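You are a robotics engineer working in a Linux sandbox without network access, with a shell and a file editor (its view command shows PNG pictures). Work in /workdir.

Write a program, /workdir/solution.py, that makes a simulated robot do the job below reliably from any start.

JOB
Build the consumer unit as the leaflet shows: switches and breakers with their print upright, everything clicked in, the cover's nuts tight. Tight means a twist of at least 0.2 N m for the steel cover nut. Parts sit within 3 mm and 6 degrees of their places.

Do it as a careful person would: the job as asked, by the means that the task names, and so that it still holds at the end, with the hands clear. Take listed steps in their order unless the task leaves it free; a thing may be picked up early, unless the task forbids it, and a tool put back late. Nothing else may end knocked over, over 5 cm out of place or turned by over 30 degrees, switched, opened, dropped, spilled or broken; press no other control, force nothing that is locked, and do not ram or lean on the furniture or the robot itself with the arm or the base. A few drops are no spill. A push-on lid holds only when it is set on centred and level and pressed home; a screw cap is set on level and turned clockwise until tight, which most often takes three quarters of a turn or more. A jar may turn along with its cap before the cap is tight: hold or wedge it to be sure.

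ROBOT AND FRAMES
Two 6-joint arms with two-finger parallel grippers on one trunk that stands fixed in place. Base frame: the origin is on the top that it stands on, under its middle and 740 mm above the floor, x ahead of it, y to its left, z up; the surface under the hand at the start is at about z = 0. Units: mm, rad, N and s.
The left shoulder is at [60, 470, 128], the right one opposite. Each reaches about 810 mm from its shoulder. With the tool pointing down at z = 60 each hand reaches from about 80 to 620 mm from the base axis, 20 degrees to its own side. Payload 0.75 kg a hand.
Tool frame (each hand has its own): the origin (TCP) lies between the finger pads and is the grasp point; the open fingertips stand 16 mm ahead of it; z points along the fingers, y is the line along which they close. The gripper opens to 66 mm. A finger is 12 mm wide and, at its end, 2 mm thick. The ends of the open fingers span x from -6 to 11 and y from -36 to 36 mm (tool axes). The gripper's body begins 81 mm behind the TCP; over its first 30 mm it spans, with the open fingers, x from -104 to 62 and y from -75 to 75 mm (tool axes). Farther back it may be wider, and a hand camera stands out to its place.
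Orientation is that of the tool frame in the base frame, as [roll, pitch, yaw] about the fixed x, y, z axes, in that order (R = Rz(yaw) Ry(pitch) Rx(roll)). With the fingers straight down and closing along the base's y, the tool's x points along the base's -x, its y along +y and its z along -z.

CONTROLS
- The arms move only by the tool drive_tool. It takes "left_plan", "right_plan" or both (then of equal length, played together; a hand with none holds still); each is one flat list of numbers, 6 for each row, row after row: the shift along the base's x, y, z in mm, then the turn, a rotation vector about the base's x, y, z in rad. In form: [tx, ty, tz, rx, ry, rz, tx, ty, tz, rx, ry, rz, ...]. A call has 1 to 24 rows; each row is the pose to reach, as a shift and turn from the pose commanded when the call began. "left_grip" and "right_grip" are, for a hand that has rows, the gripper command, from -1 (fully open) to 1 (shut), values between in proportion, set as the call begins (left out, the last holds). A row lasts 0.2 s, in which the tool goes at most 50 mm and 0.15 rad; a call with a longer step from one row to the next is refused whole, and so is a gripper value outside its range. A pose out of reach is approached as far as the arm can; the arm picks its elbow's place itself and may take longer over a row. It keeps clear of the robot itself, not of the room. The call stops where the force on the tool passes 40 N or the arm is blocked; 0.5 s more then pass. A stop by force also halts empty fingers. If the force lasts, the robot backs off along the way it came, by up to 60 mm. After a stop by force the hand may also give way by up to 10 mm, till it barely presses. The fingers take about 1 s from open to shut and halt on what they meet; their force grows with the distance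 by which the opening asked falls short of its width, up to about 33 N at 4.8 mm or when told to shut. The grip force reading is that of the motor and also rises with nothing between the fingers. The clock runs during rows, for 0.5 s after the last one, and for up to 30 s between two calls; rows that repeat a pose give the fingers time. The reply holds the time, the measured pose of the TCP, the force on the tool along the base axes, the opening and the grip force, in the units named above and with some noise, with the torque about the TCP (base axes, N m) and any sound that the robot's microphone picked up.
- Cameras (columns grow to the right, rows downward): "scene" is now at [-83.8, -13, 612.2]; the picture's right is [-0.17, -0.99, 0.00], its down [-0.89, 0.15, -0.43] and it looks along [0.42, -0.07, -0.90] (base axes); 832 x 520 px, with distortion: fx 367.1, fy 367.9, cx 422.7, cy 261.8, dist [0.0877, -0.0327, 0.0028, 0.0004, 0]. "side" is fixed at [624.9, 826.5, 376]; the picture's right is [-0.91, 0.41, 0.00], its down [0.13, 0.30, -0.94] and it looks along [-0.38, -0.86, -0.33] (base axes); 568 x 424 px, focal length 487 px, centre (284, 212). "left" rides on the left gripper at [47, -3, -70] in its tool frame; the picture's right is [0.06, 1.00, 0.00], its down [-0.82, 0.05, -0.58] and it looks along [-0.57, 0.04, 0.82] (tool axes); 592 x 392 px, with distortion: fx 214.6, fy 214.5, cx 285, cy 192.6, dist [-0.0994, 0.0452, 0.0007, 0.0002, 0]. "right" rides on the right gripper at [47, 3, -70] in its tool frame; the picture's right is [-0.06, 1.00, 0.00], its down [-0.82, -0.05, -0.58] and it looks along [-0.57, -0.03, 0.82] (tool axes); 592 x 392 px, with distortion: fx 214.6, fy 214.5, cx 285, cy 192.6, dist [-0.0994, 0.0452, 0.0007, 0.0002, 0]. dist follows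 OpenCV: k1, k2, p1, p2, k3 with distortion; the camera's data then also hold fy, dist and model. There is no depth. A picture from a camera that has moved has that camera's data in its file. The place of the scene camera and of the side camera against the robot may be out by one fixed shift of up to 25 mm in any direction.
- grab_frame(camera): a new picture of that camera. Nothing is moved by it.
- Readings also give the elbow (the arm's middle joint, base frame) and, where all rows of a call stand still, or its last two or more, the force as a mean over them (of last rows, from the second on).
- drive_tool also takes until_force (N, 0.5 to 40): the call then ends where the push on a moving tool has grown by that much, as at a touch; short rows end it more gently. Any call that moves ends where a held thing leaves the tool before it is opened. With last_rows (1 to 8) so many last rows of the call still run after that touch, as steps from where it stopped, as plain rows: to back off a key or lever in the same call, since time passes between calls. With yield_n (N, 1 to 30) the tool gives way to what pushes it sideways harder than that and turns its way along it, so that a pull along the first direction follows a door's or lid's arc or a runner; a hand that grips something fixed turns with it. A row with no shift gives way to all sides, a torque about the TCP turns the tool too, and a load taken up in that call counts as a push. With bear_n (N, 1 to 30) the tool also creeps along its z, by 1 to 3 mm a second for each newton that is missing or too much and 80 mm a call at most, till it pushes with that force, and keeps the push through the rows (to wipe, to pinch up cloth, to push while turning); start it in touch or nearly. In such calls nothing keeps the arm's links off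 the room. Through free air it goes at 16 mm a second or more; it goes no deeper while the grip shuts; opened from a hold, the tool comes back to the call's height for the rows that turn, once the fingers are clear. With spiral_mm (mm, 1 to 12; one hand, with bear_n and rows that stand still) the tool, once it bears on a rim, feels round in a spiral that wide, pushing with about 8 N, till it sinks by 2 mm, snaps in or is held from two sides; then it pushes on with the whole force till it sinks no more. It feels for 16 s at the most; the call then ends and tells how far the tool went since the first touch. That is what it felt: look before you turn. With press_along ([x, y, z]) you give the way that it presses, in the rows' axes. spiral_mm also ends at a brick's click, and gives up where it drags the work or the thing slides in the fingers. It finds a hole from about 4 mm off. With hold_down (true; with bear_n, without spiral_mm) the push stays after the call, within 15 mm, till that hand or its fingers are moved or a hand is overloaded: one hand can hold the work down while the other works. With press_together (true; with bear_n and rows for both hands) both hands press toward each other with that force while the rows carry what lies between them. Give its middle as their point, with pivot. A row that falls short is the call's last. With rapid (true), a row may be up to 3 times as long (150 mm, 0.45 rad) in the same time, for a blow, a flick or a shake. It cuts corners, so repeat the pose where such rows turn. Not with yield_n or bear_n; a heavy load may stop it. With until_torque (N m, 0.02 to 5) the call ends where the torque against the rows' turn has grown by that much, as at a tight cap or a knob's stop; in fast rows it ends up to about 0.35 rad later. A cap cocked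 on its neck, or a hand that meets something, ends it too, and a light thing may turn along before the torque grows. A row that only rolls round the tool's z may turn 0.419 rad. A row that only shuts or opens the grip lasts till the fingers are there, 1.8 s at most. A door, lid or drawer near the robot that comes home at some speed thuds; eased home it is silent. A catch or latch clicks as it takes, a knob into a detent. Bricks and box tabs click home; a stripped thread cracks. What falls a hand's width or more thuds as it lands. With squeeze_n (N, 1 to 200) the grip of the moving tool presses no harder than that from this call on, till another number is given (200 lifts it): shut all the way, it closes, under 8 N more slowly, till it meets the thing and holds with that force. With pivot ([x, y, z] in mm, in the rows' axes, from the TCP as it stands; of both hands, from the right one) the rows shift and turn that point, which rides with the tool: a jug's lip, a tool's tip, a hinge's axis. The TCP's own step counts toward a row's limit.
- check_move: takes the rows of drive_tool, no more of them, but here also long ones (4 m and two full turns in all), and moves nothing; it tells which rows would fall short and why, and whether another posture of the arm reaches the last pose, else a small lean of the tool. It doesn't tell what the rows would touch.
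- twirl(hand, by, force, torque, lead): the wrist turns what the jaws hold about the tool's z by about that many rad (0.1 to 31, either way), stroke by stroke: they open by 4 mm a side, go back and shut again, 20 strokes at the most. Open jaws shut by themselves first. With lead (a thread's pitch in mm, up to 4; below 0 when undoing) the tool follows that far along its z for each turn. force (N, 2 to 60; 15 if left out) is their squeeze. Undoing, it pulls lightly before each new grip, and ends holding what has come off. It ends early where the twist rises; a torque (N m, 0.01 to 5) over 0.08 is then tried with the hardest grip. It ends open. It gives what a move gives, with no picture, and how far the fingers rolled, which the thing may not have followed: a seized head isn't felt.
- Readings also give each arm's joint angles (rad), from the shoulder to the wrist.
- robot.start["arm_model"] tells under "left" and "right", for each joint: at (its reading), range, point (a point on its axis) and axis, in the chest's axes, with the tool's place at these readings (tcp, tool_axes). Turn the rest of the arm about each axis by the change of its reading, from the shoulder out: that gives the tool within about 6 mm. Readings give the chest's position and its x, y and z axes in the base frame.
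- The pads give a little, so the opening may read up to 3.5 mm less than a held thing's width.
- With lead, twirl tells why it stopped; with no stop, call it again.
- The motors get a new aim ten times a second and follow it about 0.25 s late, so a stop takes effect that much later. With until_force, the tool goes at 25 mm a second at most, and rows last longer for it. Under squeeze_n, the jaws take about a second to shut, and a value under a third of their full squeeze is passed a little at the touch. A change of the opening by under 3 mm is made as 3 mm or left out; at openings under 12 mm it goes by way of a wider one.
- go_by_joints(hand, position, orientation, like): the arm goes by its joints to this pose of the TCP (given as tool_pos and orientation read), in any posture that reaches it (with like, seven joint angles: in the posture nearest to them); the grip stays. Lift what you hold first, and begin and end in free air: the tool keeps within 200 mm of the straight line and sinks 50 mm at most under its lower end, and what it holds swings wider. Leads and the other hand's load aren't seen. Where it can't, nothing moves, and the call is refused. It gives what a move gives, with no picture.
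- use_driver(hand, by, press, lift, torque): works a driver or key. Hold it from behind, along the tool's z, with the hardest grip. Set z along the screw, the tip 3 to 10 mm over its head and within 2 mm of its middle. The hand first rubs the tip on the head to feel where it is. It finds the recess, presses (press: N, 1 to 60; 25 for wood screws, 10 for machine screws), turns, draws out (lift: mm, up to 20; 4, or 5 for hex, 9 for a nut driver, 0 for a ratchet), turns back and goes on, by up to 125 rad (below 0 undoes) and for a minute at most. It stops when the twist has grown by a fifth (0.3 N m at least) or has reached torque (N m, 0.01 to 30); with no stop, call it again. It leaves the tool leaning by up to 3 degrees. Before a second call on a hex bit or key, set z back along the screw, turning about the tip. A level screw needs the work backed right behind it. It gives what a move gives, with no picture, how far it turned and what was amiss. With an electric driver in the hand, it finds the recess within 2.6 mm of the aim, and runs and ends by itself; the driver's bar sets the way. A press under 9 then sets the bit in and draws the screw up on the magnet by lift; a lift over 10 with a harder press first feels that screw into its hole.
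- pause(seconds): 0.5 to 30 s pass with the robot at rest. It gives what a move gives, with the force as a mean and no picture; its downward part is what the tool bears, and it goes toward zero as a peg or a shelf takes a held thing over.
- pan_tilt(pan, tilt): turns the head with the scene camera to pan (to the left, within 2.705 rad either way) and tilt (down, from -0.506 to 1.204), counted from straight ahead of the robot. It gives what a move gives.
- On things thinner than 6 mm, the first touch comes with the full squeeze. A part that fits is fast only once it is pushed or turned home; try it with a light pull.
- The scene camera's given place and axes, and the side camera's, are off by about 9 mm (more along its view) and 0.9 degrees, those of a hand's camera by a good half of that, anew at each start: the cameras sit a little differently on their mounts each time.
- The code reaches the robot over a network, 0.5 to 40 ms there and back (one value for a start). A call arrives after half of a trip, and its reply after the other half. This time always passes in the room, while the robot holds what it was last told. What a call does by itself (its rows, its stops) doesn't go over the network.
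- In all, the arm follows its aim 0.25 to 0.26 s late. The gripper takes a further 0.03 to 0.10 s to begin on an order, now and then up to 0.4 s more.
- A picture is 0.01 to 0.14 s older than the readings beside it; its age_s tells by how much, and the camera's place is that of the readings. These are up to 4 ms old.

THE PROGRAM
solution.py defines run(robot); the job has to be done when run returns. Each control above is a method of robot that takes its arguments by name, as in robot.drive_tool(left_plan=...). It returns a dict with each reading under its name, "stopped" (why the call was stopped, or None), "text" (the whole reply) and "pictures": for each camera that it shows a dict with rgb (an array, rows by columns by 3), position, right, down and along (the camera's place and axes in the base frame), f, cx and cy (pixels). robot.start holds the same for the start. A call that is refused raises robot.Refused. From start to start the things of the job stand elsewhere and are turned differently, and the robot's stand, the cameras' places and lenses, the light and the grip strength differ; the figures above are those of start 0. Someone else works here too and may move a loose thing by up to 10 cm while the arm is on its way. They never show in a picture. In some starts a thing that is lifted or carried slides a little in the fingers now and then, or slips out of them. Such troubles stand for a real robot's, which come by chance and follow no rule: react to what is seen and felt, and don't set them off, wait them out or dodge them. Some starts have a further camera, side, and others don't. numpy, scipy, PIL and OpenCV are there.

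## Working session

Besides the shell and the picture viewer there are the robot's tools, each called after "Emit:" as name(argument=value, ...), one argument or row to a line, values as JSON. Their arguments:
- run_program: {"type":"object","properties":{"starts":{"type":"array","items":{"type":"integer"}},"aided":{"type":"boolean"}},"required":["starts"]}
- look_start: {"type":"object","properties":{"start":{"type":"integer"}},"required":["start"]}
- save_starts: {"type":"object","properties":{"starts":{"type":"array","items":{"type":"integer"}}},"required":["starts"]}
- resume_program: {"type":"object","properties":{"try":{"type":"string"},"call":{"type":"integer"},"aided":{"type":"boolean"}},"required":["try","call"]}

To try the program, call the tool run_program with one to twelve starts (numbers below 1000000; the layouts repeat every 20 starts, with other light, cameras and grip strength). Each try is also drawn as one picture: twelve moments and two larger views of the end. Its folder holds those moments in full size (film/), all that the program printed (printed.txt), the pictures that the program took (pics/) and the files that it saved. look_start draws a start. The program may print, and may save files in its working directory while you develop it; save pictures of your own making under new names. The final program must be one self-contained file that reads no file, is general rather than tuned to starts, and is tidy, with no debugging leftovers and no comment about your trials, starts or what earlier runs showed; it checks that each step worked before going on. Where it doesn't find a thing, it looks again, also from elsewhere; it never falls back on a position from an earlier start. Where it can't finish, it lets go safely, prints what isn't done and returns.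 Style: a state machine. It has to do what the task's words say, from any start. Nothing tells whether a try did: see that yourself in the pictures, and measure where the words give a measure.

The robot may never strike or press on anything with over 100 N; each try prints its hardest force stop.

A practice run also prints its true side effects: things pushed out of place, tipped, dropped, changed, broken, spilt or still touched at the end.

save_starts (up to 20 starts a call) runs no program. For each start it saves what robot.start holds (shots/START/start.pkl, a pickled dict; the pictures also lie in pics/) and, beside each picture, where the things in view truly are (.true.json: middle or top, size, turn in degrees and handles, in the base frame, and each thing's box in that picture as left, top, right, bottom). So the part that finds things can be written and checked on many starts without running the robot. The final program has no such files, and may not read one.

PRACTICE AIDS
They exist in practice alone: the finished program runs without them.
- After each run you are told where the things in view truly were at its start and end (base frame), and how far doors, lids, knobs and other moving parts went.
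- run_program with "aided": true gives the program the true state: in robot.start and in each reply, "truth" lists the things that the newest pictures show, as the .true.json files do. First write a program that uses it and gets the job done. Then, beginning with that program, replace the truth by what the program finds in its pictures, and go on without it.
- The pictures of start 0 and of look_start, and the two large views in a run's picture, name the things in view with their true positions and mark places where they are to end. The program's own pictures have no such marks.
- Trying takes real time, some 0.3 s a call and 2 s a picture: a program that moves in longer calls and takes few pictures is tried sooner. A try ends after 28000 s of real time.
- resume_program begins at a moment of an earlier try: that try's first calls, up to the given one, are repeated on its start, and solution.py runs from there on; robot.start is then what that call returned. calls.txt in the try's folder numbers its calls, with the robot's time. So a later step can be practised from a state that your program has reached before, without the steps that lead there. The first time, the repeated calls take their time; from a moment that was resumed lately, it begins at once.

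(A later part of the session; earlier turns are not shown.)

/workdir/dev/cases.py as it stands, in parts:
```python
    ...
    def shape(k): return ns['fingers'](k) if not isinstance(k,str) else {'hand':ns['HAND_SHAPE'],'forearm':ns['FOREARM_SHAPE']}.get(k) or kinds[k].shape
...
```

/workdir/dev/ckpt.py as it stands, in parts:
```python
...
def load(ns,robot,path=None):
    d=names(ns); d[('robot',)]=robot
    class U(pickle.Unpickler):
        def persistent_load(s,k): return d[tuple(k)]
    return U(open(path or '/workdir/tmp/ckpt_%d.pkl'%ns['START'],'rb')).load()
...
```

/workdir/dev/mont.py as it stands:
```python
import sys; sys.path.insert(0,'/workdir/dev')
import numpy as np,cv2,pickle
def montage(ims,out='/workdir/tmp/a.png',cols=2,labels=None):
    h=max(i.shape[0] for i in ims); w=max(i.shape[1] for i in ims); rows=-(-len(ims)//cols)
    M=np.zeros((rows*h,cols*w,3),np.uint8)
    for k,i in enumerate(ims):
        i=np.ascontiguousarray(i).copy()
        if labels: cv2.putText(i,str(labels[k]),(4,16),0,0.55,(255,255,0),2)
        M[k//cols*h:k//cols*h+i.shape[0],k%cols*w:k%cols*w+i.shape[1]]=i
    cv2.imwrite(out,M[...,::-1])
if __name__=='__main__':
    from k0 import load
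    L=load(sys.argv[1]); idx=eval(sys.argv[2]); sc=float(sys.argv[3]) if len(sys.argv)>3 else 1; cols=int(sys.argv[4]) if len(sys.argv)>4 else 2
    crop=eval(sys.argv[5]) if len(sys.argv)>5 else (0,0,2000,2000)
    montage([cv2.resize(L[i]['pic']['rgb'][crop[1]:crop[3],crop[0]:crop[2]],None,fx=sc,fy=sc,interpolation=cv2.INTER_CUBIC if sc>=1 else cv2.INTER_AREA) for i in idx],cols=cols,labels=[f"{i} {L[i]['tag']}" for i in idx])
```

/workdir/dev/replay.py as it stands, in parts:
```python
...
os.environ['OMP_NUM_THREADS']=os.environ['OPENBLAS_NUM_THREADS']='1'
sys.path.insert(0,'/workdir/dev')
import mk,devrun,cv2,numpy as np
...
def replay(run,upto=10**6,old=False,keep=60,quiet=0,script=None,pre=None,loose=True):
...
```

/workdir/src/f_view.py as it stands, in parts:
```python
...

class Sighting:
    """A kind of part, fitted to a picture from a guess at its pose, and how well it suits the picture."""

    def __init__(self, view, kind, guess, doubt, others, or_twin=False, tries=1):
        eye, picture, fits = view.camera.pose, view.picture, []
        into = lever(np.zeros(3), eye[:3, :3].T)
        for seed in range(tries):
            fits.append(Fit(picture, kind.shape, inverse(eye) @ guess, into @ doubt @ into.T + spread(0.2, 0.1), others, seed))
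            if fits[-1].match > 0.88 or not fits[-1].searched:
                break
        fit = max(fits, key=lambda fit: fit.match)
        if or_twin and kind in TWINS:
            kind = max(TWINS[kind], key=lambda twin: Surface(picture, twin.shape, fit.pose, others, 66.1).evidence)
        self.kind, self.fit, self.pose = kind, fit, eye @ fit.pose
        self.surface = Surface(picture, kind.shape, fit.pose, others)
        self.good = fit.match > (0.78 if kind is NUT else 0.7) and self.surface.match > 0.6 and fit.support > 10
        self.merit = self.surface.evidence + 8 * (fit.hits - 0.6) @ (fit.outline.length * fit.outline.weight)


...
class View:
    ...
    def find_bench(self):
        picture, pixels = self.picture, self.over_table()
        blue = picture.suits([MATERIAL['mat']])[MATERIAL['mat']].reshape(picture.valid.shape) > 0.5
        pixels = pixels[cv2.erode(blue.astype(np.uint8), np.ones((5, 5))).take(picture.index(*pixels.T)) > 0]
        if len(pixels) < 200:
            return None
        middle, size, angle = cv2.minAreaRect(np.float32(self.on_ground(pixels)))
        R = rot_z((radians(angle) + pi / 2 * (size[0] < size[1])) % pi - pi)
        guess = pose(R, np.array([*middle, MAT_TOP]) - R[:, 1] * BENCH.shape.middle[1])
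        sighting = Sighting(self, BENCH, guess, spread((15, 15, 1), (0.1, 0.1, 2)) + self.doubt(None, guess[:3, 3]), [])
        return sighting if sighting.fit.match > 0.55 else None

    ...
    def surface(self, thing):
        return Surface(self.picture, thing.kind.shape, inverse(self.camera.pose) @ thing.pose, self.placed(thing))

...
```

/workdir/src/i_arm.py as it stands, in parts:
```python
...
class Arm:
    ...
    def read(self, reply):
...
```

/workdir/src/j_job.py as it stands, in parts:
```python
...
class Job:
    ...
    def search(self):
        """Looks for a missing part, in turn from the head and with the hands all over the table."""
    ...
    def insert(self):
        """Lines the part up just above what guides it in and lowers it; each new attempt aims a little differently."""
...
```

Emit:
run_program(
  starts=[21,22,23,24,25,26,27,28,29,30],
  aided=true,
)

```text
start 21: the program ran to its end; ended at 94 s after 50 calls; force stops 0; side effects: none; picture: runs/020_start21/film.png
truly, at the start (base frame, mm): consumer unit base middle [409.0, -60.0, 52.0], turned -91.0 degrees; orange busbar middle [255.0, -33.0, 16.0], turned -35.0 degrees; white front cover middle [328.0, -436.0, 43.0], turned -135.0 degrees; cable grommet middle [578.0, 180.0, 20.0], turned -42.0 degrees; cable grommet middle [242.0, 238.0, 20.0], turned -144.0 degrees; blue neutral bar middle [196.0, 66.0, 13.0], turned 156.0 degrees; green earth bar middle [202.0, -194.0, 15.0], turned -107.0 degrees; red main switch middle [565.0, 261.0, 27.0], turned 90.0 degrees; black trip switch middle [288.0, 385.0, 25.0], turned 89.0 degrees; yellow breaker middle [363.0, 231.0, 46.0], turned -91.0 degrees; yellow breaker middle [362.0, 131.0, 46.0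], turned -91.0 degrees; blue breaker middle [365.0, 331.0, 46.0], turned -91.0 degrees; blue breaker middle [362.0, 181.0, 46.0], turned -91.0 degrees; green breaker middle [364.0, 281.0, 46.0], turned -91.0 degrees; green breaker middle [487.0, 184.0, 46.0], turned -91.0 degrees; grey blanking module middle [406.0, -245.0, 42.0], turned -91.0 degrees
truly, at the end (base frame, mm): consumer unit base middle [409.0, -60.0, 52.0], turned -91.0 degrees; orange busbar middle [255.0, -33.0, 16.0], turned -35.0 degrees; white front cover middle [328.0, -436.0, 43.0], turned -135.0 degrees; cable grommet middle [578.0, 180.0, 20.0], turned -42.0 degrees; cable grommet middle [242.0, 238.0, 20.0], turned -144.0 degrees; blue neutral bar middle [196.0, 66.0, 13.0], turned 156.0 degrees; green earth bar middle [202.0, -194.0, 15.0], turned -107.0 degrees; red main switch middle [565.0, 261.0, 27.0], turned 90.0 degrees; black trip switch middle [288.0, 385.0, 25.0], turned 89.0 degrees; yellow breaker middle [363.0, 231.0, 46.0], turned -91.0 degrees; yellow breaker middle [362.0, 131.0, 46.0], turned -91.0 degrees; blue breaker middle [365.0, 331.0, 46.0], turned -91.0 degrees; blue breaker middle [362.0, 181.0, 46.0], turned -91.0 degrees; green breaker middle [364.0, 281.0, 46.0], turned -91.0 degrees; green breaker middle [487.0, 184.0, 46.0], turned -91.0 degrees; grey blanking module middle [406.0, -245.0, 42.0], turned -91.0 degrees

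start 22: the program ran to its end; ended at 88 s after 48 calls; force stops 0; side effects: none; picture: runs/020_start22/film.png
truly, at the start (base frame, mm): consumer unit base middle [409.0, -53.0, 52.0], turned -91.0 degrees; orange busbar middle [223.0, -138.0, 16.0], turned 169.0 degrees; white front cover middle [400.0, -464.0, 43.0], turned 108.0 degrees; cable grommet middle [290.0, 338.0, 20.0], turned 75.0 degrees; cable grommet middle [615.0, 391.0, 14.0], turned 179.0 degrees; blue neutral bar middle [197.0, 285.0, 12.0], turned -67.0 degrees; green earth bar middle [189.0, 100.0, 12.0], turned -34.0 degrees; red main switch middle [465.0, 380.0, 26.0], turned 89.0 degrees; black trip switch middle [566.0, 231.0, 27.0], turned 8.0 degrees; yellow breaker middle [364.0, 237.0, 46.0], turned -91.0 degrees; yellow breaker middle [363.0, 137.0, 46.0], turned -91.0 degrees; blue breaker middle [366.0, 337.0, 46.0], turned -91.0 degrees; blue breaker middle [363.0, 187.0, 46.0], turned -91.0 degrees; green breaker middle [365.0, 287.0, 46.0], turned -91.0 degrees; green breaker middle [488.0, 190.0, 46.0], turned -91.0 degrees; grey blanking module middle [406.0, -238.0, 42.0], turned -91.0 degrees
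truly, at the end (base frame, mm): consumer unit base middle [409.0, -53.0, 52.0], turned -91.0 degrees; orange busbar middle [223.0, -138.0, 16.0], turned 169.0 degrees; white front cover middle [400.0, -464.0, 43.0], turned 108.0 degrees; cable grommet middle [290.0, 338.0, 20.0], turned 75.0 degrees; cable grommet middle [615.0, 391.0, 14.0], turned 179.0 degrees; blue neutral bar middle [197.0, 285.0, 12.0], turned -67.0 degrees; green earth bar middle [189.0, 100.0, 12.0], turned -34.0 degrees; red main switch middle [465.0, 380.0, 26.0], turned 89.0 degrees; black trip switch middle [566.0, 231.0, 27.0], turned 8.0 degrees; yellow breaker middle [364.0, 237.0, 46.0], turned -91.0 degrees; yellow breaker middle [363.0, 137.0, 46.0], turned -91.0 degrees; blue breaker middle [366.0, 337.0, 46.0], turned -91.0 degrees; blue breaker middle [363.0, 187.0, 46.0], turned -91.0 degrees; green breaker middle [365.0, 287.0, 46.0], turned -91.0 degrees; green breaker middle [488.0, 190.0, 46.0], turned -91.0 degrees; grey blanking module middle [406.0, -238.0, 42.0], turned -91.0 degrees

start 23: the program ran to its end; ended at 95 s after 50 calls; force stops 0; side effects: none; picture: runs/020_start23/film.png
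truly, at the start (base frame, mm): consumer unit base middle [419.0, -64.0, 52.0], turned -91.0 degrees; orange busbar middle [215.0, -228.0, 16.0], turned 39.0 degrees; white front cover middle [410.0, -366.0, 43.0], turned 95.0 degrees; cable grommet middle [542.0, 242.0, 20.0], turned 4.0 degrees; cable grommet middle [306.0, 355.0, 20.0], turned 89.0 degrees; blue neutral bar middle [207.0, -30.0, 14.0], turned 30.0 degrees; green earth bar middle [230.0, 73.0, 15.0], turned 166.0 degrees; red main switch middle [205.0, 229.0, 25.0], turned 177.0 degrees; black trip switch middle [240.0, 326.0, 27.0], turned -174.0 degrees; yellow breaker middle [372.0, 227.0, 46.0], turned -91.0 degrees; yellow breaker middle [371.0, 127.0, 46.0], turned -91.0 degrees; blue breaker middle [374.0, 327.0, 46.0], turned -91.0 degrees; blue breaker middle [372.0, 177.0, 46.0], turned -91.0 degrees; green breaker middle [373.0, 277.0, 46.0], turned -91.0 degrees; green breaker middle [497.0, 180.0, 46.0], turned -91.0 degrees; grey blanking module middle [220.0, -108.0, 18.0], turned 175.0 degrees
truly, at the end (base frame, mm): consumer unit base middle [419.0, -64.0, 52.0], turned -91.0 degrees; orange busbar middle [215.0, -228.0, 16.0], turned 39.0 degrees; white front cover middle [410.0, -366.0, 43.0], turned 95.0 degrees; cable grommet middle [542.0, 242.0, 20.0], turned 4.0 degrees; cable grommet middle [306.0, 355.0, 20.0], turned 89.0 degrees; blue neutral bar middle [207.0, -30.0, 14.0], turned 30.0 degrees; green earth bar middle [230.0, 73.0, 15.0], turned 166.0 degrees; red main switch middle [205.0, 229.0, 25.0], turned 177.0 degrees; black trip switch middle [240.0, 326.0, 27.0], turned -174.0 degrees; yellow breaker middle [372.0, 227.0, 46.0], turned -91.0 degrees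; yellow breaker middle [371.0, 127.0, 46.0], turned -91.0 degrees; blue breaker middle [374.0, 327.0, 46.0], turned -91.0 degrees; blue breaker middle [372.0, 177.0, 46.0], turned -91.0 degrees; green breaker middle [373.0, 277.0, 46.0], turned -91.0 degrees; green breaker middle [497.0, 180.0, 46.0], turned -91.0 degrees; grey blanking module middle [220.0, -108.0, 18.0], turned 175.0 degrees

start 24: the program ran to its end; ended at 78 s after 43 calls; force stops 0; side effects: none; picture: runs/020_start24/film.png
truly, at the start (base frame, mm): consumer unit base middle [363.0, 52.0, 52.0], turned -91.0 degrees; orange busbar middle [222.0, -36.0, 16.0], turned -91.0 degrees; white front cover middle [360.0, -348.0, 43.0], turned -104.0 degrees; cable grommet middle [190.0, 225.0, 20.0], turned 33.0 degrees; cable grommet middle [137.0, 165.0, 14.0], turned -83.0 degrees; blue neutral bar middle [151.0, -21.0, 14.0], turned 44.0 degrees; green earth bar middle [168.0, 63.0, 15.0], turned 175.0 degrees; red main switch middle [505.0, 491.0, 25.0], turned 89.0 degrees; black trip switch middle [422.0, 482.0, 27.0], turned 87.0 degrees; yellow breaker middle [317.0, 342.0, 46.0], turned -91.0 degrees; yellow breaker middle [316.0, 242.0, 46.0], turned -91.0 degrees; blue breaker middle [318.0, 442.0, 46.0], turned -91.0 degrees; blue breaker middle [316.0, 292.0, 46.0], turned -91.0 degrees; green breaker middle [318.0, 392.0, 46.0], turned -91.0 degrees; green breaker middle [441.0, 296.0, 46.0], turned -91.0 degrees; grey blanking module middle [393.0, -150.0, 18.0], turned -110.0 degrees
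truly, at the end (base frame, mm): consumer unit base middle [363.0, 52.0, 52.0], turned -91.0 degrees; orange busbar middle [222.0, -36.0, 16.0], turned -91.0 degrees; white front cover middle [360.0, -348.0, 43.0], turned -104.0 degrees; cable grommet middle [190.0, 225.0, 20.0], turned 33.0 degrees; cable grommet middle [137.0, 165.0, 14.0], turned -83.0 degrees; blue neutral bar middle [151.0, -21.0, 14.0], turned 44.0 degrees; green earth bar middle [168.0, 63.0, 15.0], turned 175.0 degrees; red main switch middle [505.0, 491.0, 25.0], turned 89.0 degrees; black trip switch middle [422.0, 482.0, 27.0], turned 87.0 degrees; yellow breaker middle [317.0, 342.0, 46.0], turned -91.0 degrees; yellow breaker middle [316.0, 242.0, 46.0], turned -91.0 degrees; blue breaker middle [318.0, 442.0, 46.0], turned -91.0 degrees; blue breaker middle [316.0, 292.0, 46.0], turned -91.0 degrees; green breaker middle [318.0, 392.0, 46.0], turned -91.0 degrees; green breaker middle [441.0, 296.0, 46.0], turned -91.0 degrees; grey blanking module middle [393.0, -150.0, 18.0], turned -110.0 degrees

start 25: the program ran to its end; ended at 109 s after 55 calls; force stops 0; side effects: none; picture: runs/020_start25/film.png
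truly, at the start (base frame, mm): consumer unit base middle [390.0, -67.0, 52.0], turned -88.0 degrees; orange busbar middle [243.0, 130.0, 16.0], turned 91.0 degrees; white front cover middle [350.0, -480.0, 43.0], turned -170.0 degrees; cable grommet middle [196.0, 347.0, 20.0], turned 131.0 degrees; cable grommet middle [396.0, 338.0, 20.0], turned 165.0 degrees; blue neutral bar middle [195.0, -207.0, 15.0], turned -16.0 degrees; green earth bar middle [199.0, 15.0, 15.0], turned -115.0 degrees; red main switch middle [475.0, 348.0, 27.0], turned 121.0 degrees; black trip switch middle [453.0, 241.0, 46.0], turned -88.0 degrees; yellow breaker middle [329.0, 221.0, 46.0], turned -88.0 degrees; yellow breaker middle [333.0, 121.0, 46.0], turned -88.0 degrees; blue breaker middle [325.0, 321.0, 46.0], turned -88.0 degrees; blue breaker middle [331.0, 171.0, 46.0], turned -88.0 degrees; green breaker middle [327.0, 271.0, 46.0], turned -88.0 degrees; green breaker middle [455.0, 181.0, 46.0], turned -88.0 degrees; grey blanking module middle [480.0, -269.0, 18.0], turned -164.0 degrees
truly, at the end (base frame, mm): consumer unit base middle [390.0, -67.0, 52.0], turned -88.0 degrees; orange busbar middle [243.0, 130.0, 16.0], turned 91.0 degrees; white front cover middle [350.0, -480.0, 43.0], turned -170.0 degrees; cable grommet middle [196.0, 347.0, 20.0], turned 131.0 degrees; cable grommet middle [396.0, 338.0, 20.0], turned 165.0 degrees; blue neutral bar middle [195.0, -207.0, 15.0], turned -16.0 degrees; green earth bar middle [199.0, 15.0, 15.0], turned -115.0 degrees; red main switch middle [475.0, 348.0, 27.0], turned 121.0 degrees; black trip switch middle [453.0, 241.0, 46.0], turned -88.0 degrees; yellow breaker middle [329.0, 221.0, 46.0], turned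 -88.0 degrees; yellow breaker middle [333.0, 121.0, 46.0], turned -88.0 degrees; blue breaker middle [325.0, 321.0, 46.0], turned -88.0 degrees; blue breaker middle [331.0, 171.0, 46.0], turned -88.0 degrees; green breaker middle [327.0, 271.0, 46.0], turned -88.0 degrees; green breaker middle [455.0, 181.0, 46.0], turned -88.0 degrees; grey blanking module middle [480.0, -269.0, 18.0], turned -164.0 degrees

start 26: the program ran to its end; ended at 104 s after 53 calls; force stops 0; side effects: none; picture: runs/020_start26/film.png
truly, at the start (base frame, mm): consumer unit base middle [405.0, -58.0, 52.0], turned -90.0 degrees; orange busbar middle [271.0, -196.0, 16.0], turned -93.0 degrees; white front cover middle [407.0, -418.0, 43.0], turned 177.0 degrees; cable grommet middle [218.0, 288.0, 20.0], turned 21.0 degrees; cable grommet middle [479.0, 326.0, 20.0], turned 77.0 degrees; blue neutral bar middle [203.0, -74.0, 15.0], turned 91.0 degrees; green earth bar middle [195.0, 67.0, 14.0], turned 5.0 degrees; red main switch middle [177.0, 142.0, 23.0], turned 180.0 degrees; black trip switch middle [483.0, 385.0, 25.0], turned 87.0 degrees; yellow breaker middle [358.0, 233.0, 46.0], turned -90.0 degrees; yellow breaker middle [357.0, 133.0, 46.0], turned -90.0 degrees; blue breaker middle [359.0, 333.0, 46.0], turned -90.0 degrees; blue breaker middle [357.0, 183.0, 46.0], turned -90.0 degrees; green breaker middle [358.0, 283.0, 46.0], turned -90.0 degrees; green breaker middle [482.0, 187.0, 46.0], turned -90.0 degrees; grey blanking module middle [390.0, -273.0, 18.0], turned 21.0 degrees
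truly, at the end (base frame, mm): consumer unit base middle [405.0, -58.0, 52.0], turned -90.0 degrees; orange busbar middle [271.0, -196.0, 16.0], turned -93.0 degrees; white front cover middle [407.0, -418.0, 43.0], turned 177.0 degrees; cable grommet middle [218.0, 288.0, 20.0], turned 21.0 degrees; cable grommet middle [479.0, 326.0, 20.0], turned 77.0 degrees; blue neutral bar middle [203.0, -74.0, 15.0], turned 91.0 degrees; green earth bar middle [195.0, 67.0, 14.0], turned 5.0 degrees; red main switch middle [177.0, 142.0, 23.0], turned 180.0 degrees; black trip switch middle [483.0, 385.0, 25.0], turned 87.0 degrees; yellow breaker middle [358.0, 233.0, 46.0], turned -90.0 degrees; yellow breaker middle [357.0, 133.0, 46.0], turned -90.0 degrees; blue breaker middle [359.0, 333.0, 46.0], turned -90.0 degrees; blue breaker middle [357.0, 183.0, 46.0], turned -90.0 degrees; green breaker middle [358.0, 283.0, 46.0], turned -90.0 degrees; green breaker middle [482.0, 187.0, 46.0], turned -90.0 degrees; grey blanking module middle [390.0, -273.0, 18.0], turned 21.0 degrees

start 27: the program ran to its end; ended at 99 s after 55 calls; force stops 0; side effects: none; picture: runs/020_start27/film.png
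truly, at the start (base frame, mm): consumer unit base middle [409.0, 27.0, 52.0], turned -90.0 degrees; orange busbar middle [269.0, -64.0, 16.0], turned -90.0 degrees; white front cover middle [305.0, -345.0, 43.0], turned 165.0 degrees; cable grommet middle [260.0, 53.0, 20.0], turned 117.0 degrees; cable grommet middle [206.0, 94.0, 20.0], turned 97.0 degrees; blue neutral bar middle [263.0, 356.0, 15.0], turned -97.0 degrees; green earth bar middle [229.0, -24.0, 15.0], turned -86.0 degrees; red main switch middle [567.0, 407.0, 27.0], turned 101.0 degrees; black trip switch middle [481.0, 332.0, 46.0], turned -90.0 degrees; yellow breaker middle [356.0, 316.0, 46.0], turned -90.0 degrees; yellow breaker middle [357.0, 216.0, 46.0], turned -90.0 degrees; blue breaker middle [356.0, 416.0, 46.0], turned -90.0 degrees; blue breaker middle [357.0, 266.0, 46.0], turned -90.0 degrees; green breaker middle [356.0, 366.0, 46.0], turned -90.0 degrees; green breaker middle [482.0, 272.0, 46.0], turned -90.0 degrees; grey blanking module middle [500.0, -222.0, 18.0], turned 26.0 degrees
truly, at the end (base frame, mm): consumer unit base middle [409.0, 27.0, 52.0], turned -90.0 degrees; orange busbar middle [269.0, -64.0, 16.0], turned -90.0 degrees; white front cover middle [305.0, -345.0, 43.0], turned 165.0 degrees; cable grommet middle [260.0, 53.0, 20.0], turned 117.0 degrees; cable grommet middle [206.0, 94.0, 20.0], turned 97.0 degrees; blue neutral bar middle [263.0, 356.0, 15.0], turned -97.0 degrees; green earth bar middle [229.0, -24.0, 15.0], turned -86.0 degrees; red main switch middle [567.0, 407.0, 27.0], turned 101.0 degrees; black trip switch middle [481.0, 332.0, 46.0], turned -90.0 degrees; yellow breaker middle [356.0, 316.0, 46.0], turned -90.0 degrees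; yellow breaker middle [357.0, 216.0, 46.0], turned -90.0 degrees; blue breaker middle [356.0, 416.0, 46.0], turned -90.0 degrees; blue breaker middle [357.0, 266.0, 46.0], turned -90.0 degrees; green breaker middle [356.0, 366.0, 46.0], turned -90.0 degrees; green breaker middle [482.0, 272.0, 46.0], turned -90.0 degrees; grey blanking module middle [500.0, -222.0, 18.0], turned 26.0 degrees

start 28: the program ran to its end; ended at 99 s after 51 calls; force stops 0; side effects: none; picture: runs/020_start28/film.png
truly, at the start (base frame, mm): consumer unit base middle [402.0, -28.0, 52.0], turned -92.0 degrees; orange busbar middle [203.0, -24.0, 16.0], turned 71.0 degrees; white front cover middle [336.0, -395.0, 43.0], turned 12.0 degrees; cable grommet middle [566.0, 355.0, 20.0], turned 63.0 degrees; cable grommet middle [183.0, 357.0, 14.0], turned 95.0 degrees; blue neutral bar middle [236.0, 143.0, 15.0], turned 68.0 degrees; green earth bar middle [295.0, -30.0, 15.0], turned -92.0 degrees; red main switch middle [471.0, 348.0, 27.0], turned 99.0 degrees; black trip switch middle [487.0, 274.0, 46.0], turned -92.0 degrees; yellow breaker middle [362.0, 263.0, 46.0], turned -92.0 degrees; yellow breaker middle [358.0, 163.0, 46.0], turned -92.0 degrees; blue breaker middle [365.0, 363.0, 46.0], turned -92.0 degrees; blue breaker middle [360.0, 213.0, 46.0], turned -92.0 degrees; green breaker middle [363.0, 313.0, 46.0], turned -92.0 degrees; green breaker middle [485.0, 214.0, 46.0], turned -92.0 degrees; grey blanking module middle [395.0, -213.0, 42.0], turned -92.0 degrees
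truly, at the end (base frame, mm): consumer unit base middle [402.0, -28.0, 52.0], turned -92.0 degrees; orange busbar middle [203.0, -24.0, 16.0], turned 71.0 degrees; white front cover middle [336.0, -395.0, 43.0], turned 12.0 degrees; cable grommet middle [566.0, 355.0, 20.0], turned 63.0 degrees; cable grommet middle [183.0, 357.0, 14.0], turned 95.0 degrees; blue neutral bar middle [236.0, 143.0, 15.0], turned 68.0 degrees; green earth bar middle [295.0, -30.0, 15.0], turned -92.0 degrees; red main switch middle [471.0, 348.0, 27.0], turned 99.0 degrees; black trip switch middle [487.0, 274.0, 46.0], turned -92.0 degrees; yellow breaker middle [362.0, 263.0, 46.0], turned -92.0 degrees; yellow breaker middle [358.0, 163.0, 46.0], turned -92.0 degrees; blue breaker middle [365.0, 363.0, 46.0], turned -92.0 degrees; blue breaker middle [360.0, 213.0, 46.0], turned -92.0 degrees; green breaker middle [363.0, 313.0, 46.0], turned -92.0 degrees; green breaker middle [485.0, 214.0, 46.0], turned -92.0 degrees; grey blanking module middle [395.0, -213.0, 42.0], turned -92.0 degrees

start 29: the program ran to its end; ended at 85 s after 47 calls; force stops 0; side effects: none; picture: runs/020_start29/film.png
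truly, at the start (base frame, mm): consumer unit base middle [424.0, -55.0, 52.0], turned -90.0 degrees; orange busbar middle [232.0, -88.0, 16.0], turned -65.0 degrees; white front cover middle [445.0, -445.0, 43.0], turned -24.0 degrees; cable grommet middle [314.0, 393.0, 14.0], turned -3.0 degrees; cable grommet middle [260.0, 254.0, 20.0], turned -63.0 degrees; blue neutral bar middle [196.0, 139.0, 6.0], turned 96.0 degrees; green earth bar middle [317.0, -75.0, 15.0], turned -88.0 degrees; red main switch middle [570.0, 333.0, 27.0], turned -167.0 degrees; black trip switch middle [476.0, 399.0, 23.0], turned 90.0 degrees; yellow breaker middle [374.0, 235.0, 46.0], turned -90.0 degrees; yellow breaker middle [374.0, 135.0, 46.0], turned -90.0 degrees; blue breaker middle [374.0, 335.0, 46.0], turned -90.0 degrees; blue breaker middle [374.0, 185.0, 46.0], turned -90.0 degrees; green breaker middle [374.0, 285.0, 46.0], turned -90.0 degrees; green breaker middle [499.0, 190.0, 46.0], turned -90.0 degrees; grey blanking module middle [433.0, -251.0, 18.0], turned 89.0 degrees
truly, at the end (base frame, mm): consumer unit base middle [424.0, -55.0, 52.0], turned -90.0 degrees; orange busbar middle [232.0, -88.0, 16.0], turned -65.0 degrees; white front cover middle [445.0, -445.0, 43.0], turned -24.0 degrees; cable grommet middle [314.0, 393.0, 14.0], turned -3.0 degrees; cable grommet middle [260.0, 254.0, 20.0], turned -63.0 degrees; blue neutral bar middle [196.0, 139.0, 6.0], turned 96.0 degrees; green earth bar middle [317.0, -75.0, 15.0], turned -88.0 degrees; red main switch middle [570.0, 333.0, 27.0], turned -167.0 degrees; black trip switch middle [476.0, 399.0, 23.0], turned 90.0 degrees; yellow breaker middle [374.0, 235.0, 46.0], turned -90.0 degrees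; yellow breaker middle [374.0, 135.0, 46.0], turned -90.0 degrees; blue breaker middle [374.0, 335.0, 46.0], turned -90.0 degrees; blue breaker middle [374.0, 185.0, 46.0], turned -90.0 degrees; green breaker middle [374.0, 285.0, 46.0], turned -90.0 degrees; green breaker middle [499.0, 190.0, 46.0], turned -90.0 degrees; grey blanking module middle [433.0, -251.0, 18.0], turned 89.0 degrees

start 30: the program ran to its end; ended at 78 s after 37 calls; force stops 0; side effects: none; picture: runs/020_start30/film.png
truly, at the start (base frame, mm): consumer unit base middle [413.0, 50.0, 52.0], turned -90.0 degrees; orange busbar middle [233.0, -55.0, 16.0], turned 3.0 degrees; white front cover middle [278.0, -282.0, 43.0], turned 176.0 degrees; cable grommet middle [249.0, 260.0, 20.0], turned -23.0 degrees; cable grommet middle [198.0, 350.0, 13.0], turned 52.0 degrees; blue neutral bar middle [190.0, 180.0, 12.0], turned -31.0 degrees; green earth bar middle [215.0, 19.0, 15.0], turned -20.0 degrees; red main switch middle [576.0, 475.0, 27.0], turned 64.0 degrees; black trip switch middle [255.0, 427.0, 27.0], turned -175.0 degrees; yellow breaker middle [363.0, 340.0, 46.0], turned -90.0 degrees; yellow breaker middle [363.0, 240.0, 46.0], turned -90.0 degrees; blue breaker middle [363.0, 440.0, 46.0], turned -90.0 degrees; blue breaker middle [363.0, 290.0, 46.0], turned -90.0 degrees; green breaker middle [363.0, 390.0, 46.0], turned -90.0 degrees; green breaker middle [488.0, 295.0, 46.0], turned -90.0 degrees; grey blanking module middle [413.0, -135.0, 42.0], turned -90.0 degrees
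truly, at the end (base frame, mm): consumer unit base middle [413.0, 50.0, 52.0], turned -90.0 degrees; orange busbar middle [233.0, -55.0, 16.0], turned 3.0 degrees; white front cover middle [278.0, -282.0, 43.0], turned 176.0 degrees; cable grommet middle [249.0, 260.0, 20.0], turned -23.0 degrees; cable grommet middle [198.0, 350.0, 13.0], turned 52.0 degrees; blue neutral bar middle [190.0, 180.0, 12.0], turned -31.0 degrees; green earth bar middle [215.0, 19.0, 15.0], turned -20.0 degrees; red main switch middle [576.0, 475.0, 27.0], turned 64.0 degrees; black trip switch middle [255.0, 427.0, 27.0], turned -175.0 degrees; yellow breaker middle [363.0, 340.0, 46.0], turned -90.0 degrees; yellow breaker middle [363.0, 240.0, 46.0], turned -90.0 degrees; blue breaker middle [363.0, 440.0, 46.0], turned -90.0 degrees; blue breaker middle [363.0, 290.0, 46.0], turned -90.0 degrees; green breaker middle [363.0, 390.0, 46.0], turned -90.0 degrees; green breaker middle [488.0, 295.0, 46.0], turned -90.0 degrees; grey blanking module middle [413.0, -135.0, 42.0], turned -90.0 degrees
```

```bash
cd /workdir; cat > dev/stock.py <<'EOF'
import sys,glob,re,numpy as np
for d in sorted(glob.glob('/workdir/runs/%s_*'%sys.argv[1])):
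    T=open(d+'/out.txt').read().splitlines(); print('##',d[-7:],[l[8:] for l in T if l.startswith('MISSING')],T[-1])
    for l in T:
        if 'Error' in l or 'Setback' in l: print('  ',l)
        if l.startswith('FINAL'):
            m=re.search(r'err\[(.*?)\] tilt (\d+)/(\d+)',l)
            if m:
                e=np.array(m.group(1).split(),float)
                if np.abs(e[:2]).max()>15 or abs(e[2])>2 or abs(int(m.group(2))-int(m.group(3)))>6: print('  ',l[6:])
    print('   nuts',[re.search(r'\[(.*?)\]',l).group(1).split()+[l[-1]] for l in T if l.startswith('FINAL nut')])
EOF
python3 dev/stock.py 020 | sed "s/'//g"
```

```text
## start21 ["[(main switch, 1), (trip switch, -1), (busbar, 1), (grommet, -2), (nut, 2)]", "[(busbar, 1), (grommet, -1), (nut, 1)]"] END cpu 20
   cover [ 325.2 -440.4   45.4] err[-2.8 -4.4  2.4] tilt 1/0 yaw 44/-135.0 1
   earth bar [ 202.1 -192.5   17.5] err[0.1 1.5 2.5] tilt 98/90 yaw -108/-107.0 1
   grommet [583.0 176.1  19.6] err[ 5.0 -3.9 -0.4] tilt 180/0 yaw 1/-42.0 3
   grommet [ 214.6 -123.6   22.5] err[ -27.4 -361.6    2.5] tilt 122/0 yaw -16/-144.0 1
   nuts [[263.2, -251.4, 14.4, 1]]
## start22 ["[(main switch, -1), (trip switch, 1), (grommet, 1), (nut, 2)]", "[(nut, 2)]"] END cpu 18
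   grommet [369.8 165.4  23.1] err[  79.8 -172.6    3.1] tilt 90/0 yaw 154/75.0 0
   nuts []
## start23 ["[(nut, 1)]", "[(nut, 1)]"] END cpu 18
   neutral bar [210.4 -31.6  16.3] err[ 3.4 -1.6  2.3] tilt 89/85 yaw 29/30.0 1
   nuts [[266.0, -136.6, 14.3, 1]]
## start24 ["[(trip switch, 1), (blue breaker, 1)]", "[(main switch, -1), (trip switch, 1), (blanking module, -1)]"] END cpu 23
   cover [ 360.8 -353.3   45.5] err[ 0.8 -5.3  2.5] tilt 1/0 yaw 76/-104.0 1
   grommet [200.4 223.5  19.4] err[10.4 -1.5 -0.6] tilt 180/0 yaw -1/33.0 1
   blanking module [ 664.3 -289.5   20.1] err[ 271.3 -139.5    2.1] tilt 96/90 yaw 20/-110.0 0
   main switch [435.2 481.2  26.8] err[-69.8  -9.8   1.8] tilt 90/86 yaw 21/89.0 0
   nuts [[176.9, -158.9, 14.9, 1], [272.2, -148.6, 14.3, 1]]
## start25 [[], []] END cpu 22
   cover [ 342.0 -479.8   47.3] err[-8.0  0.2  4.3] tilt 2/0 yaw 10/-170.0 1
   neutral bar [ 196.6 -206.8   15.7] err[1.6 0.2 0.7] tilt 104/90 yaw -16/-16.0 1
   nuts [[313.1, -302.5, 14.5, 1], [211.2, -338.0, 16.3, 1]]
## start26 [[], []] END cpu 18
   grommet [219.4 283.2  19.9] err[ 1.4 -4.8 -0.1] tilt 168/0 yaw 8/21.0 1
   grommet [483.4 323.2  19.6] err[ 4.4 -2.8 -0.4] tilt 180/0 yaw 3/77.0 3
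   nuts [[287.3, -92.5, 14.6, 1], [212.2, -216.9, 17.7, 1]]
## start27 ["[(grommet, -2), (nut, 2)]", []] END cpu 20
   nuts [[228.1, -113.0, 14.1, 2], [367.7, -163.4, 14.3, 1]]
## start28 [[], "[(grommet, -1)]"] END cpu 21
   grommet [577.4 359.8  19.3] err[11.4  4.8 -0.7] tilt 180/0 yaw -7/63.0 1
   grommet [ 300.8 -230.7   23.0] err[ 117.8 -587.7    9.0] tilt 90/90 yaw 157/95.0 0
   nuts [[248.9, -165.1, 14.6, 0], [678.1, -414.6, 22.2, 0]]
## start29 ["[(busbar, 1), (grommet, -2), (nut, 2)]", "[(busbar, 1)]"] END cpu 17
   nuts [[268.6, -188.6, 14.4, 1], [271.4, 75.7, 14.2, 1]]
## start30 ["[(cover, 1), (trip switch, 1), (yellow breaker, 2), (blue breaker, 2), (green breaker, 2), (blanking module, 1), (grommet, -1)]", "[(cover, 1), (yellow breaker, 2), (blue breaker, 2), (green breaker, 2), (blanking module, 1)]"] END cpu 27
   grommet [253.5 258.4  22.6] err[ 4.5 -1.6  2.6] tilt 45/0 yaw -174/-23.0 3
   grommet [199.1 346.8  14.4] err[ 1.1 -3.2  1.4] tilt 107/48 yaw -6/52.0 1
   nuts [[340.1, -145.4, 14.4, 1], [225.8, -132.4, 15.1, 1]]
```

```bash
cd /workdir; python3 - <<'EOF'
import pickle
T=pickle.load(open('tmp/truth.pkl','rb'))
for k,v in sorted(T.items()):
    v=v.values() if isinstance(v,dict) else v
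    print(k,[(round(t['centre'][2]),t['tilt']) for t in v if 'grommet' in t['name']])
EOF
for s in 21 24 26 28; do echo "## $s"; grep -n -i -B1 "grommet" runs/020_start$s/out.txt | grep -v "^--" | grep -i "grommet" | cut -c1-150; done
```

```text
0 [(20, 0.0), (14, 90.0)]
1 [(20, 0.0), (20, 0.0)]
2 [(20, 0.0), (14, 90.0)]
3 [(20, 0.0), (20, 0.0)]
4 [(14, 90.0), (20, 0.0)]
5 [(20, 0.0), (20, 0.0)]
6 [(20, 0.0), (20, 0.0)]
7 [(20, 0.0), (20, 0.0)]
8 [(14, 90.0), (20, 0.0)]
9 [(20, 0.0), (14, 90.0)]
10 [(13, 48.0), (20, 0.0)]
11 [(13, 24.0), (20, 0.0)]
12 [(20, 0.0), (20, 0.0)]
13 [(14, 52.0), (20, 0.0)]
14 [(20, 0.0), (11, 0.0)]
15 [(11, 180.0), (20, 0.0)]
16 [(20, 0.0), (20, 0.0)]
17 [(20, 0.0), (20, 0.0)]
18 [(13, 50.0), (20, 0.0)]
19 [(20, 0.0), (20, 0.0)]
## 21
16:   adopt #4 grommet m0.81 c0.86 n30 [254.0 236.0  23.2] err[12.0 -2.0  3.2] tilt 90/0
17:   adopt #4 grommet m0.87 c0.84 n25 [588.5 180.8  23.1] err[10.5  0.8  3.1] tilt 90/0
18:   adopt #4 grommet m0.92 c0.89 n26 [ 227.8 -124.9   23.1] err[ -14.2 -362.9    3.1] tilt 92/0
19:   adopt #4 grommet m0.84 c0.82 n26 [ 274.8 -254.0   23.0] err[  32.8 -492.0    3.0] tilt 90/0
29:MISSING [('main switch', 1), ('trip switch', -1), ('busbar', 1), ('grommet', -2), ('nut', 2)]
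43:   track #18 grommet m0.82 c0.91 n21 [-0.8 1.3 -7.7|5.3 0.1 -0.1] err[5.9 3.8 2.9] tilt 90/0
44:== inspect  #18 t41 grommet
45:   adopt #20 grommet m0.93 c0.88 n56 [246.2 237.8  19.5] err[ 4.2 -0.2 -0.5] tilt 0/0
46:== inspect  #20 t46 grommet
47:   adopt #22 grommet m0.91 c0.85 n55 [246.6 237.4  19.5] err[ 4.6 -0.6 -0.5] tilt 0/0
62:== inspect  #28 t59 grommet
63:   adopt #30 grommet m0.87 c0.93 n59 [584.0 176.6  19.5] err[ 6.0 -3.4 -0.5] tilt 180/0
66:== inspect  #30 t63 grommet
67:   flipped grommet m0.89 1080 -> grommet m0.92 1096
68:   adopt #32 grommet m0.92 c0.94 n58 [582.9 177.4  19.4] err[ 4.9 -2.6 -0.6] tilt 0/0
70:== inspect  #32 t66 grommet
71:   flipped grommet m0.86 1017 -> grommet m0.83 1023
72:   adopt #34 grommet m0.83 c0.94 n57 [583.3 176.4  19.6] err[ 5.3 -3.6 -0.4] tilt 180/0
80:== inspect  #38 t74 grommet
81:   flipped grommet m0.78 746 -> grommet m0.77 770
82:   adopt #41 grommet m0.77 c0.84 n43 [ 217.3 -121.4   22.7] err[ -24.7 -359.4    2.7] tilt 123/0
87:   track #43 grommet m0.45 c0.70 n20 [-1.1 0.6 0.6|-1.3 1.3 1.2] err[ -27.8 -361.1    2.7] tilt 122/0
88:   LOST  #43 grommet m0.59 c0.76 n32 [0.0 0.0 0.0|0.0 0.0 0.0] err[  16.9 -491.6    3.0] tilt 90/0
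99:MISSING [('busbar', 1), ('grommet', -1), ('nut', 1)]
112:FINAL grommet [247.2 237.4  19.6] err[ 5.2 -0.6 -0.4] tilt 0/0 yaw 4/-144.0 2
113:FINAL grommet [583.0 176.1  19.6] err[ 5.0 -3.9 -0.4] tilt 180/0 yaw 1/-42.0 3
114:FINAL grommet [ 214.6 -123.6   22.5] err[ -27.4 -361.6    2.5] tilt 122/0 yaw -16/-144.0 1
## 24
15:   adopt #4 grommet m0.90 c0.91 n32 [178.0 226.2  19.5] err[-12.0   1.2  -0.5] tilt 0/0
16:   adopt #4 grommet m0.89 c0.82 n28 [126.1 165.4  14.1] err[-10.9   0.4   0.1] tilt 90/90
50:== inspect  #22 t42 grommet
51:   adopt #24 grommet m0.90 c0.93 n53 [203.4 222.0  19.5] err[13.4 -3.0 -0.5] tilt 180/0
52:   track #24 grommet m0.89 c0.80 n57 [0.4 -3.0 -2.2|1.6 -0.7 0.3] err[ 9.2 -1.4  0.1] tilt 90/90
53:== inspect  #24 t48 grommet
54:   adopt #26 grommet m0.90 c0.84 n54 [146.3 164.2  14.0] err[ 9.3 -0.8 -0.0] tilt 90/90
94:FINAL grommet [200.4 223.5  19.4] err[10.4 -1.5 -0.6] tilt 180/0 yaw -1/33.0 1
95:FINAL grommet [144.9 163.6  13.9] err[ 7.9 -1.4 -0.1] tilt 90/90 yaw -173/-83.0 1
## 26
17:   adopt #4 grommet m0.88 c0.91 n26 [220.5 295.4  20.5] err[2.5 7.4 0.5] tilt 7/0
18:   adopt #4 grommet m0.87 c0.92 n23 [482.5 336.6  23.1] err[ 3.5 10.6  3.1] tilt 90/0
33:   LOST  #12 grommet m0.60 c0.97 n29 [0.0 0.0 0.0|0.0 0.0 0.0] err[ 1.3 -2.3  3.1] tilt 90/0
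34:   adopt #12 grommet m0.82 c0.96 n46 [483.9 326.8  19.5] err[ 4.9  0.8 -0.5] tilt 0/0
38:== inspect  #14 t34 grommet
39:   adopt #16 grommet m0.84 c0.96 n43 [483.8 327.7  19.5] err[ 4.8  1.7 -0.5] tilt 0/0
42:== inspect  #16 t37 grommet
43:   adopt #18 grommet m0.87 c0.96 n48 [486.6 326.7  19.5] err[ 7.6  0.7 -0.5] tilt 0/0
45:== inspect  #18 t40 grommet
46:   adopt #20 grommet m0.76 c0.90 n48 [485.1 325.2  19.5] err[ 6.1 -0.8 -0.5] tilt 180/0
49:== inspect  #20 t44 grommet
50:   adopt #22 grommet m0.85 c0.91 n54 [220.9 283.5  20.2] err[ 2.9 -4.5  0.2] tilt 168/0
113:FINAL grommet [219.4 283.2  19.9] err[ 1.4 -4.8 -0.1] tilt 168/0 yaw 8/21.0 1
114:FINAL grommet [483.4 323.2  19.6] err[ 4.4 -2.8 -0.4] tilt 180/0 yaw 3/77.0 3
## 28
17:   adopt #4 grommet m0.93 c0.88 n23 [552.8 360.9  19.5] err[-13.2   5.9  -0.5] tilt 0/0
18:   adopt #4 grommet m0.87 c0.75 n26 [169.6 357.6  14.1] err[-13.4   0.6   0.1] tilt 90/90
35:== inspect  #12 t32 grommet
36:   adopt #14 grommet m0.94 c0.88 n57 [579.2 357.1  19.5] err[13.2  2.1 -0.5] tilt 180/0
38:== inspect  #14 t36 grommet
39:   adopt #16 grommet m0.82 c0.69 n46 [191.4 358.7  14.0] err[8.4 1.7 0.0] tilt 90/90
98:   adopt #51 grommet m0.92 c0.79 n23 [ 300.8 -230.7   23.0] err[ 117.8 -587.7    9.0] tilt 90/90
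101:MISSING [('grommet', -1)]
115:FINAL grommet [577.4 359.8  19.3] err[11.4  4.8 -0.7] tilt 180/0 yaw -7/63.0 1
116:FINAL grommet [191.5 359.4  14.0] err[8.5 2.4 0.0] tilt 90/90 yaw -178/95.0 1
117:FINAL grommet [ 300.8 -230.7   23.0] err[ 117.8 -587.7    9.0] tilt 90/90 yaw 157/95.0 0
```

```bash
cd /workdir; python3 - <<'EOF'
import sys; sys.path.insert(0,'dev')
from mont import montage
import cv2,glob
ims=[cv2.imread(sorted(glob.glob(f'runs/020_start{s}/pics/*_scene.png'))[1])[...,::-1][40:460,20:820] for s in (21,22,29,30)]
montage(ims,labels=[21,22,29,30])
EOF
```

```text
(no output)
```

View /workdir/tmp/a.png

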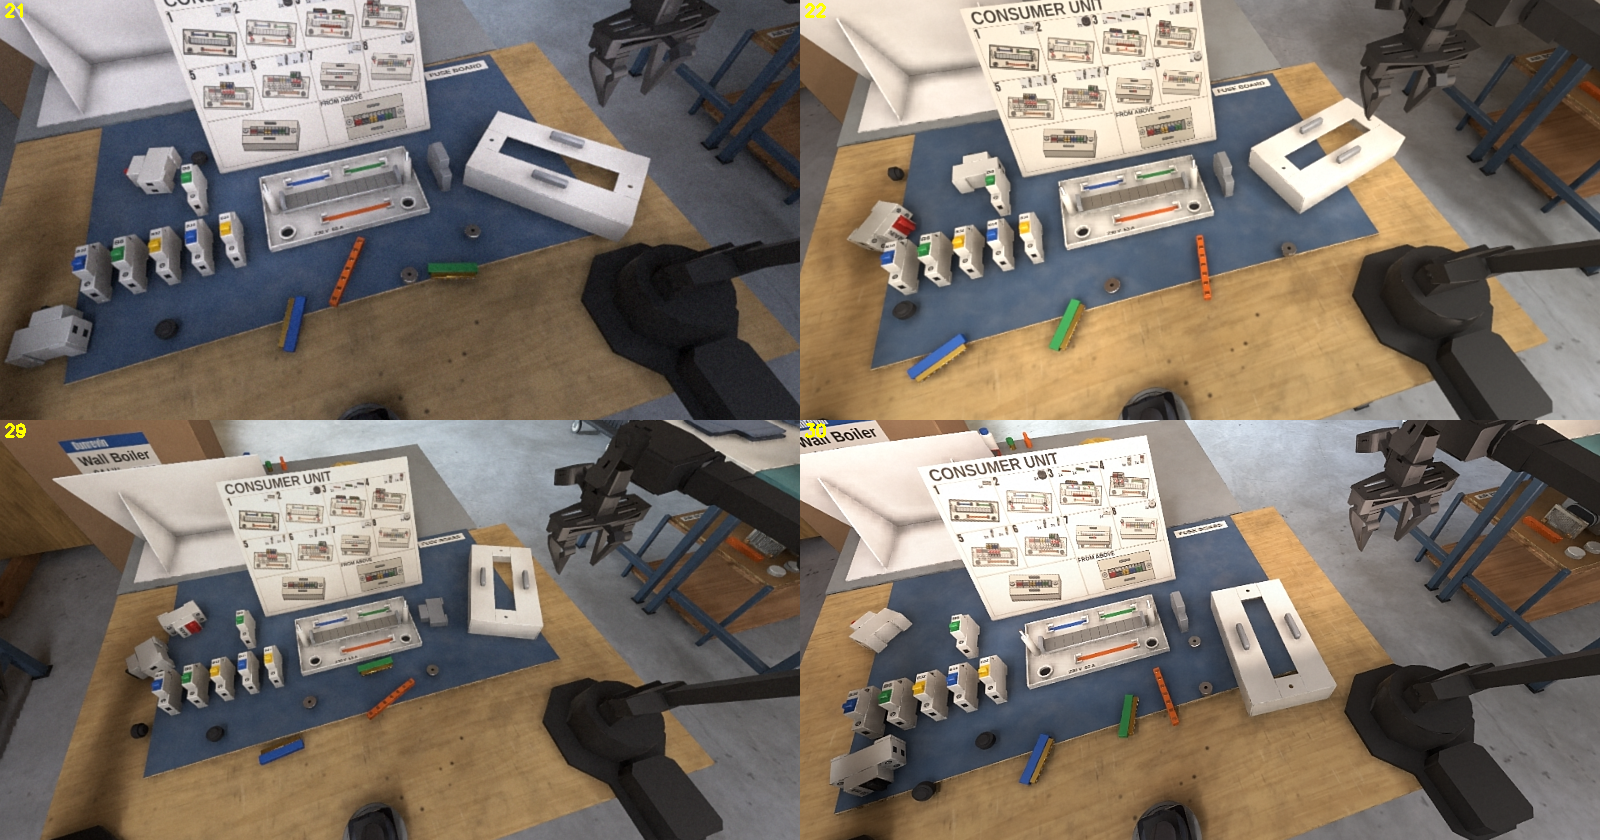

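```bash
cd /workdir; export OMP_NUM_THREADS=1 OPENBLAS_NUM_THREADS=1; head -16 runs/020_start30/out.txt | cut -c1-130; cat > tmp/d1.py <<'EOF'
import sys; sys.path.insert(0,'/workdir/dev')
from replay import *
for s in sys.argv[1:]:
    def pre(ns):
        old=ns['Sighting'].__init__
        def new(self,view,kind,*a,**k):
            old(self,view,kind,*a,**k)
            if kind.name in WANT: print('      try',kind.name,'m%.2f c%.2f n%.0f merit %.0f'%(self.fit.match,self.surface.match,self.fit.support,self.merit),ns['apply'](self.pose,kind.shape.middle).round(),self.good)
        ns['Sighting'].__init__=new
    WANT={'21':('busbar','nut'),'29':('busbar',),'22':('nut',),'30':('cover',)}[s]
    ns=replay('020_start'+s,4,quiet=99)
    print(s,'gains',ns['JOB'].rig.head.gains.tolist())
EOF
timeout 300 python3 tmp/d1.py 21 29 22 30
```

```text
== prepare  #0 t0 
   adopt #4 bench m0.77 c0.77 n535 [475.3  66.9 135.9] 
   adopt #4 base m0.96 c0.96 n486 [415.7  65.4  51.5] err[ 2.7 15.4 -0.5] tilt 0/0
   adopt #4 main switch m0.97 c0.97 n74 [570.8 492.9  26.3] err[-5.2 17.9 -0.7] tilt 91/90
   adopt #4 busbar m0.98 c0.85 n71 [238.0 -42.5  16.2] err[ 5.0 12.5  0.2] tilt 2/0
   adopt #4 earth bar m0.93 c0.90 n80 [218.3  31.5  15.0] err[ 3.3 12.5  0.0] tilt 98/90
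   adopt #4 neutral bar m0.92 c0.86 n81 [188.8 192.2  17.6] err[-1.2 12.2  5.6] tilt 120/95
   adopt #4 grommet m0.83 c0.91 n28 [247.5 272.5  23.2] err[-1.5 12.5  3.2] tilt 90/0
   adopt #4 grommet m0.83 c0.88 n31 [195.1 362.0  13.4] err[-2.9 12.0  0.4] tilt 35/48
   adopt #4 grommet m0.73 c0.87 n21 [224.5 446.2  23.1] err[26.5 96.2 10.1] tilt 90/48
   adopt #4 nut m1.00 c0.86 n22 [ 343.2 -132.3   14.6] 
   adopt #4 nut m0.96 c0.90 n21 [ 227.9 -122.4   16.6] 
   cpu 8.4
== choose  #4 t6 
== calibrate  #4 t6 
   fingers m0.90 [-4.6 -1.3 8.3|-0.3 -0.4 -0.1]
21 gains [0.975857176627315, 1.0, 0.9816754436035282]
29 gains [0.9479743553036215, 1.0, 1.0649372921778877]
22 gains [0.9681655390262307, 1.0, 1.0334952097927044]
30 gains [0.9260427354152512, 1.0, 1.076832691250317]
```

```bash
cd /workdir; export OMP_NUM_THREADS=1 OPENBLAS_NUM_THREADS=1; sed -i "s/print('      try'/__import__('builtins').print('      try'/; s/^    ns=replay('020_start'+s,4,quiet=99)/    ns=replay('020_start'+s,4,quiet=99,pre=pre)/" tmp/d1.py; timeout 300 python3 tmp/d1.py 21 29 22 30
```

```text
      try nut m0.77 c0.83 n17 merit 465 [599.0 182.0  15.0] False
      try nut m1.00 c0.94 n24 merit 823 [ 233.0 -128.0   13.0] True
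      try nut m0.96 c0.83 n24 merit 643 [ 280.0 -257.0   14.0] True
21 gains [0.975857176627315, 1.0, 0.9816754436035282]
29 gains [0.9479743553036215, 1.0, 1.0649372921778877]
      try nut m0.88 c0.97 n25 merit 788 [315.0 351.0  15.0] True
22 gains [0.9681655390262307, 1.0, 1.0334952097927044]
30 gains [0.9260427354152512, 1.0, 1.076832691250317]
```

```bash
cd /workdir; export OMP_NUM_THREADS=1 OPENBLAS_NUM_THREADS=1; cat > tmp/d2.py <<'EOF'
import sys; sys.path.insert(0,'/workdir/dev')
from replay import *
from mont import montage
ims=[]
for s,mat,pts in (('21','orange',[(368,310),(360,330)]),('29','orange',[(410,320),(420,312)]),('22','steel',[(331,322),(508,286)]),('30','white',[(470,220),(490,290),(520,310),(110,330)])):
    ns=replay('020_start'+s,4,quiet=99); pic=ns['SIGHTS'][-1].picture
    ev=ns['evidence'](ns['tints'](pic.rgb.reshape(-1,3)),ns['MATERIAL'][mat]).reshape(pic.height,pic.width)
    im=np.clip(pic.rgb,0,255).astype(np.uint8); im[ev>0.3]=(255,0,255); ims.append(im[40:460,20:820])
    raw=cv2.imread(sorted(glob.glob(f'/workdir/runs/020_start{s}/pics/*_scene.png'))[1])[...,::-1]
    g=ns['JOB'].rig.head.gains
    for u,v in pts:
        c=raw[v-1:v+2,u-1:u+2].reshape(-1,3).mean(0)*g; print(s,mat,c.round(),['%.2f'%x for x in ns['tints'](c)])
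montage(ims)
EOF
timeout 300 python3 tmp/d2.py
```

```text
21 orange [151.0  83.0  49.0] ['0.52', '-0.43', '150.61']
21 orange [144.0  77.0  45.0] ['0.55', '-0.43', '144.43']
29 orange [159.0  77.0  35.0] ['0.64', '-0.60', '159.15']
29 orange [139.0  65.0  30.0] ['0.65', '-0.58', '138.61']
22 steel [101.0  84.0  71.0] ['0.16', '-0.14', '100.80']
22 steel [82.0 75.0 67.0] ['0.07', '-0.09', '81.86']
30 white [59.0 61.0 66.0] ['-0.02', '0.06', '65.57']
30 white [106.0 113.0 121.0] ['-0.05', '0.06', '121.20']
30 white [163.0 164.0 167.0] ['-0.01', '0.02', '167.27']
30 white [125.0 125.0 123.0] ['0.00', '-0.01', '125.22']
```

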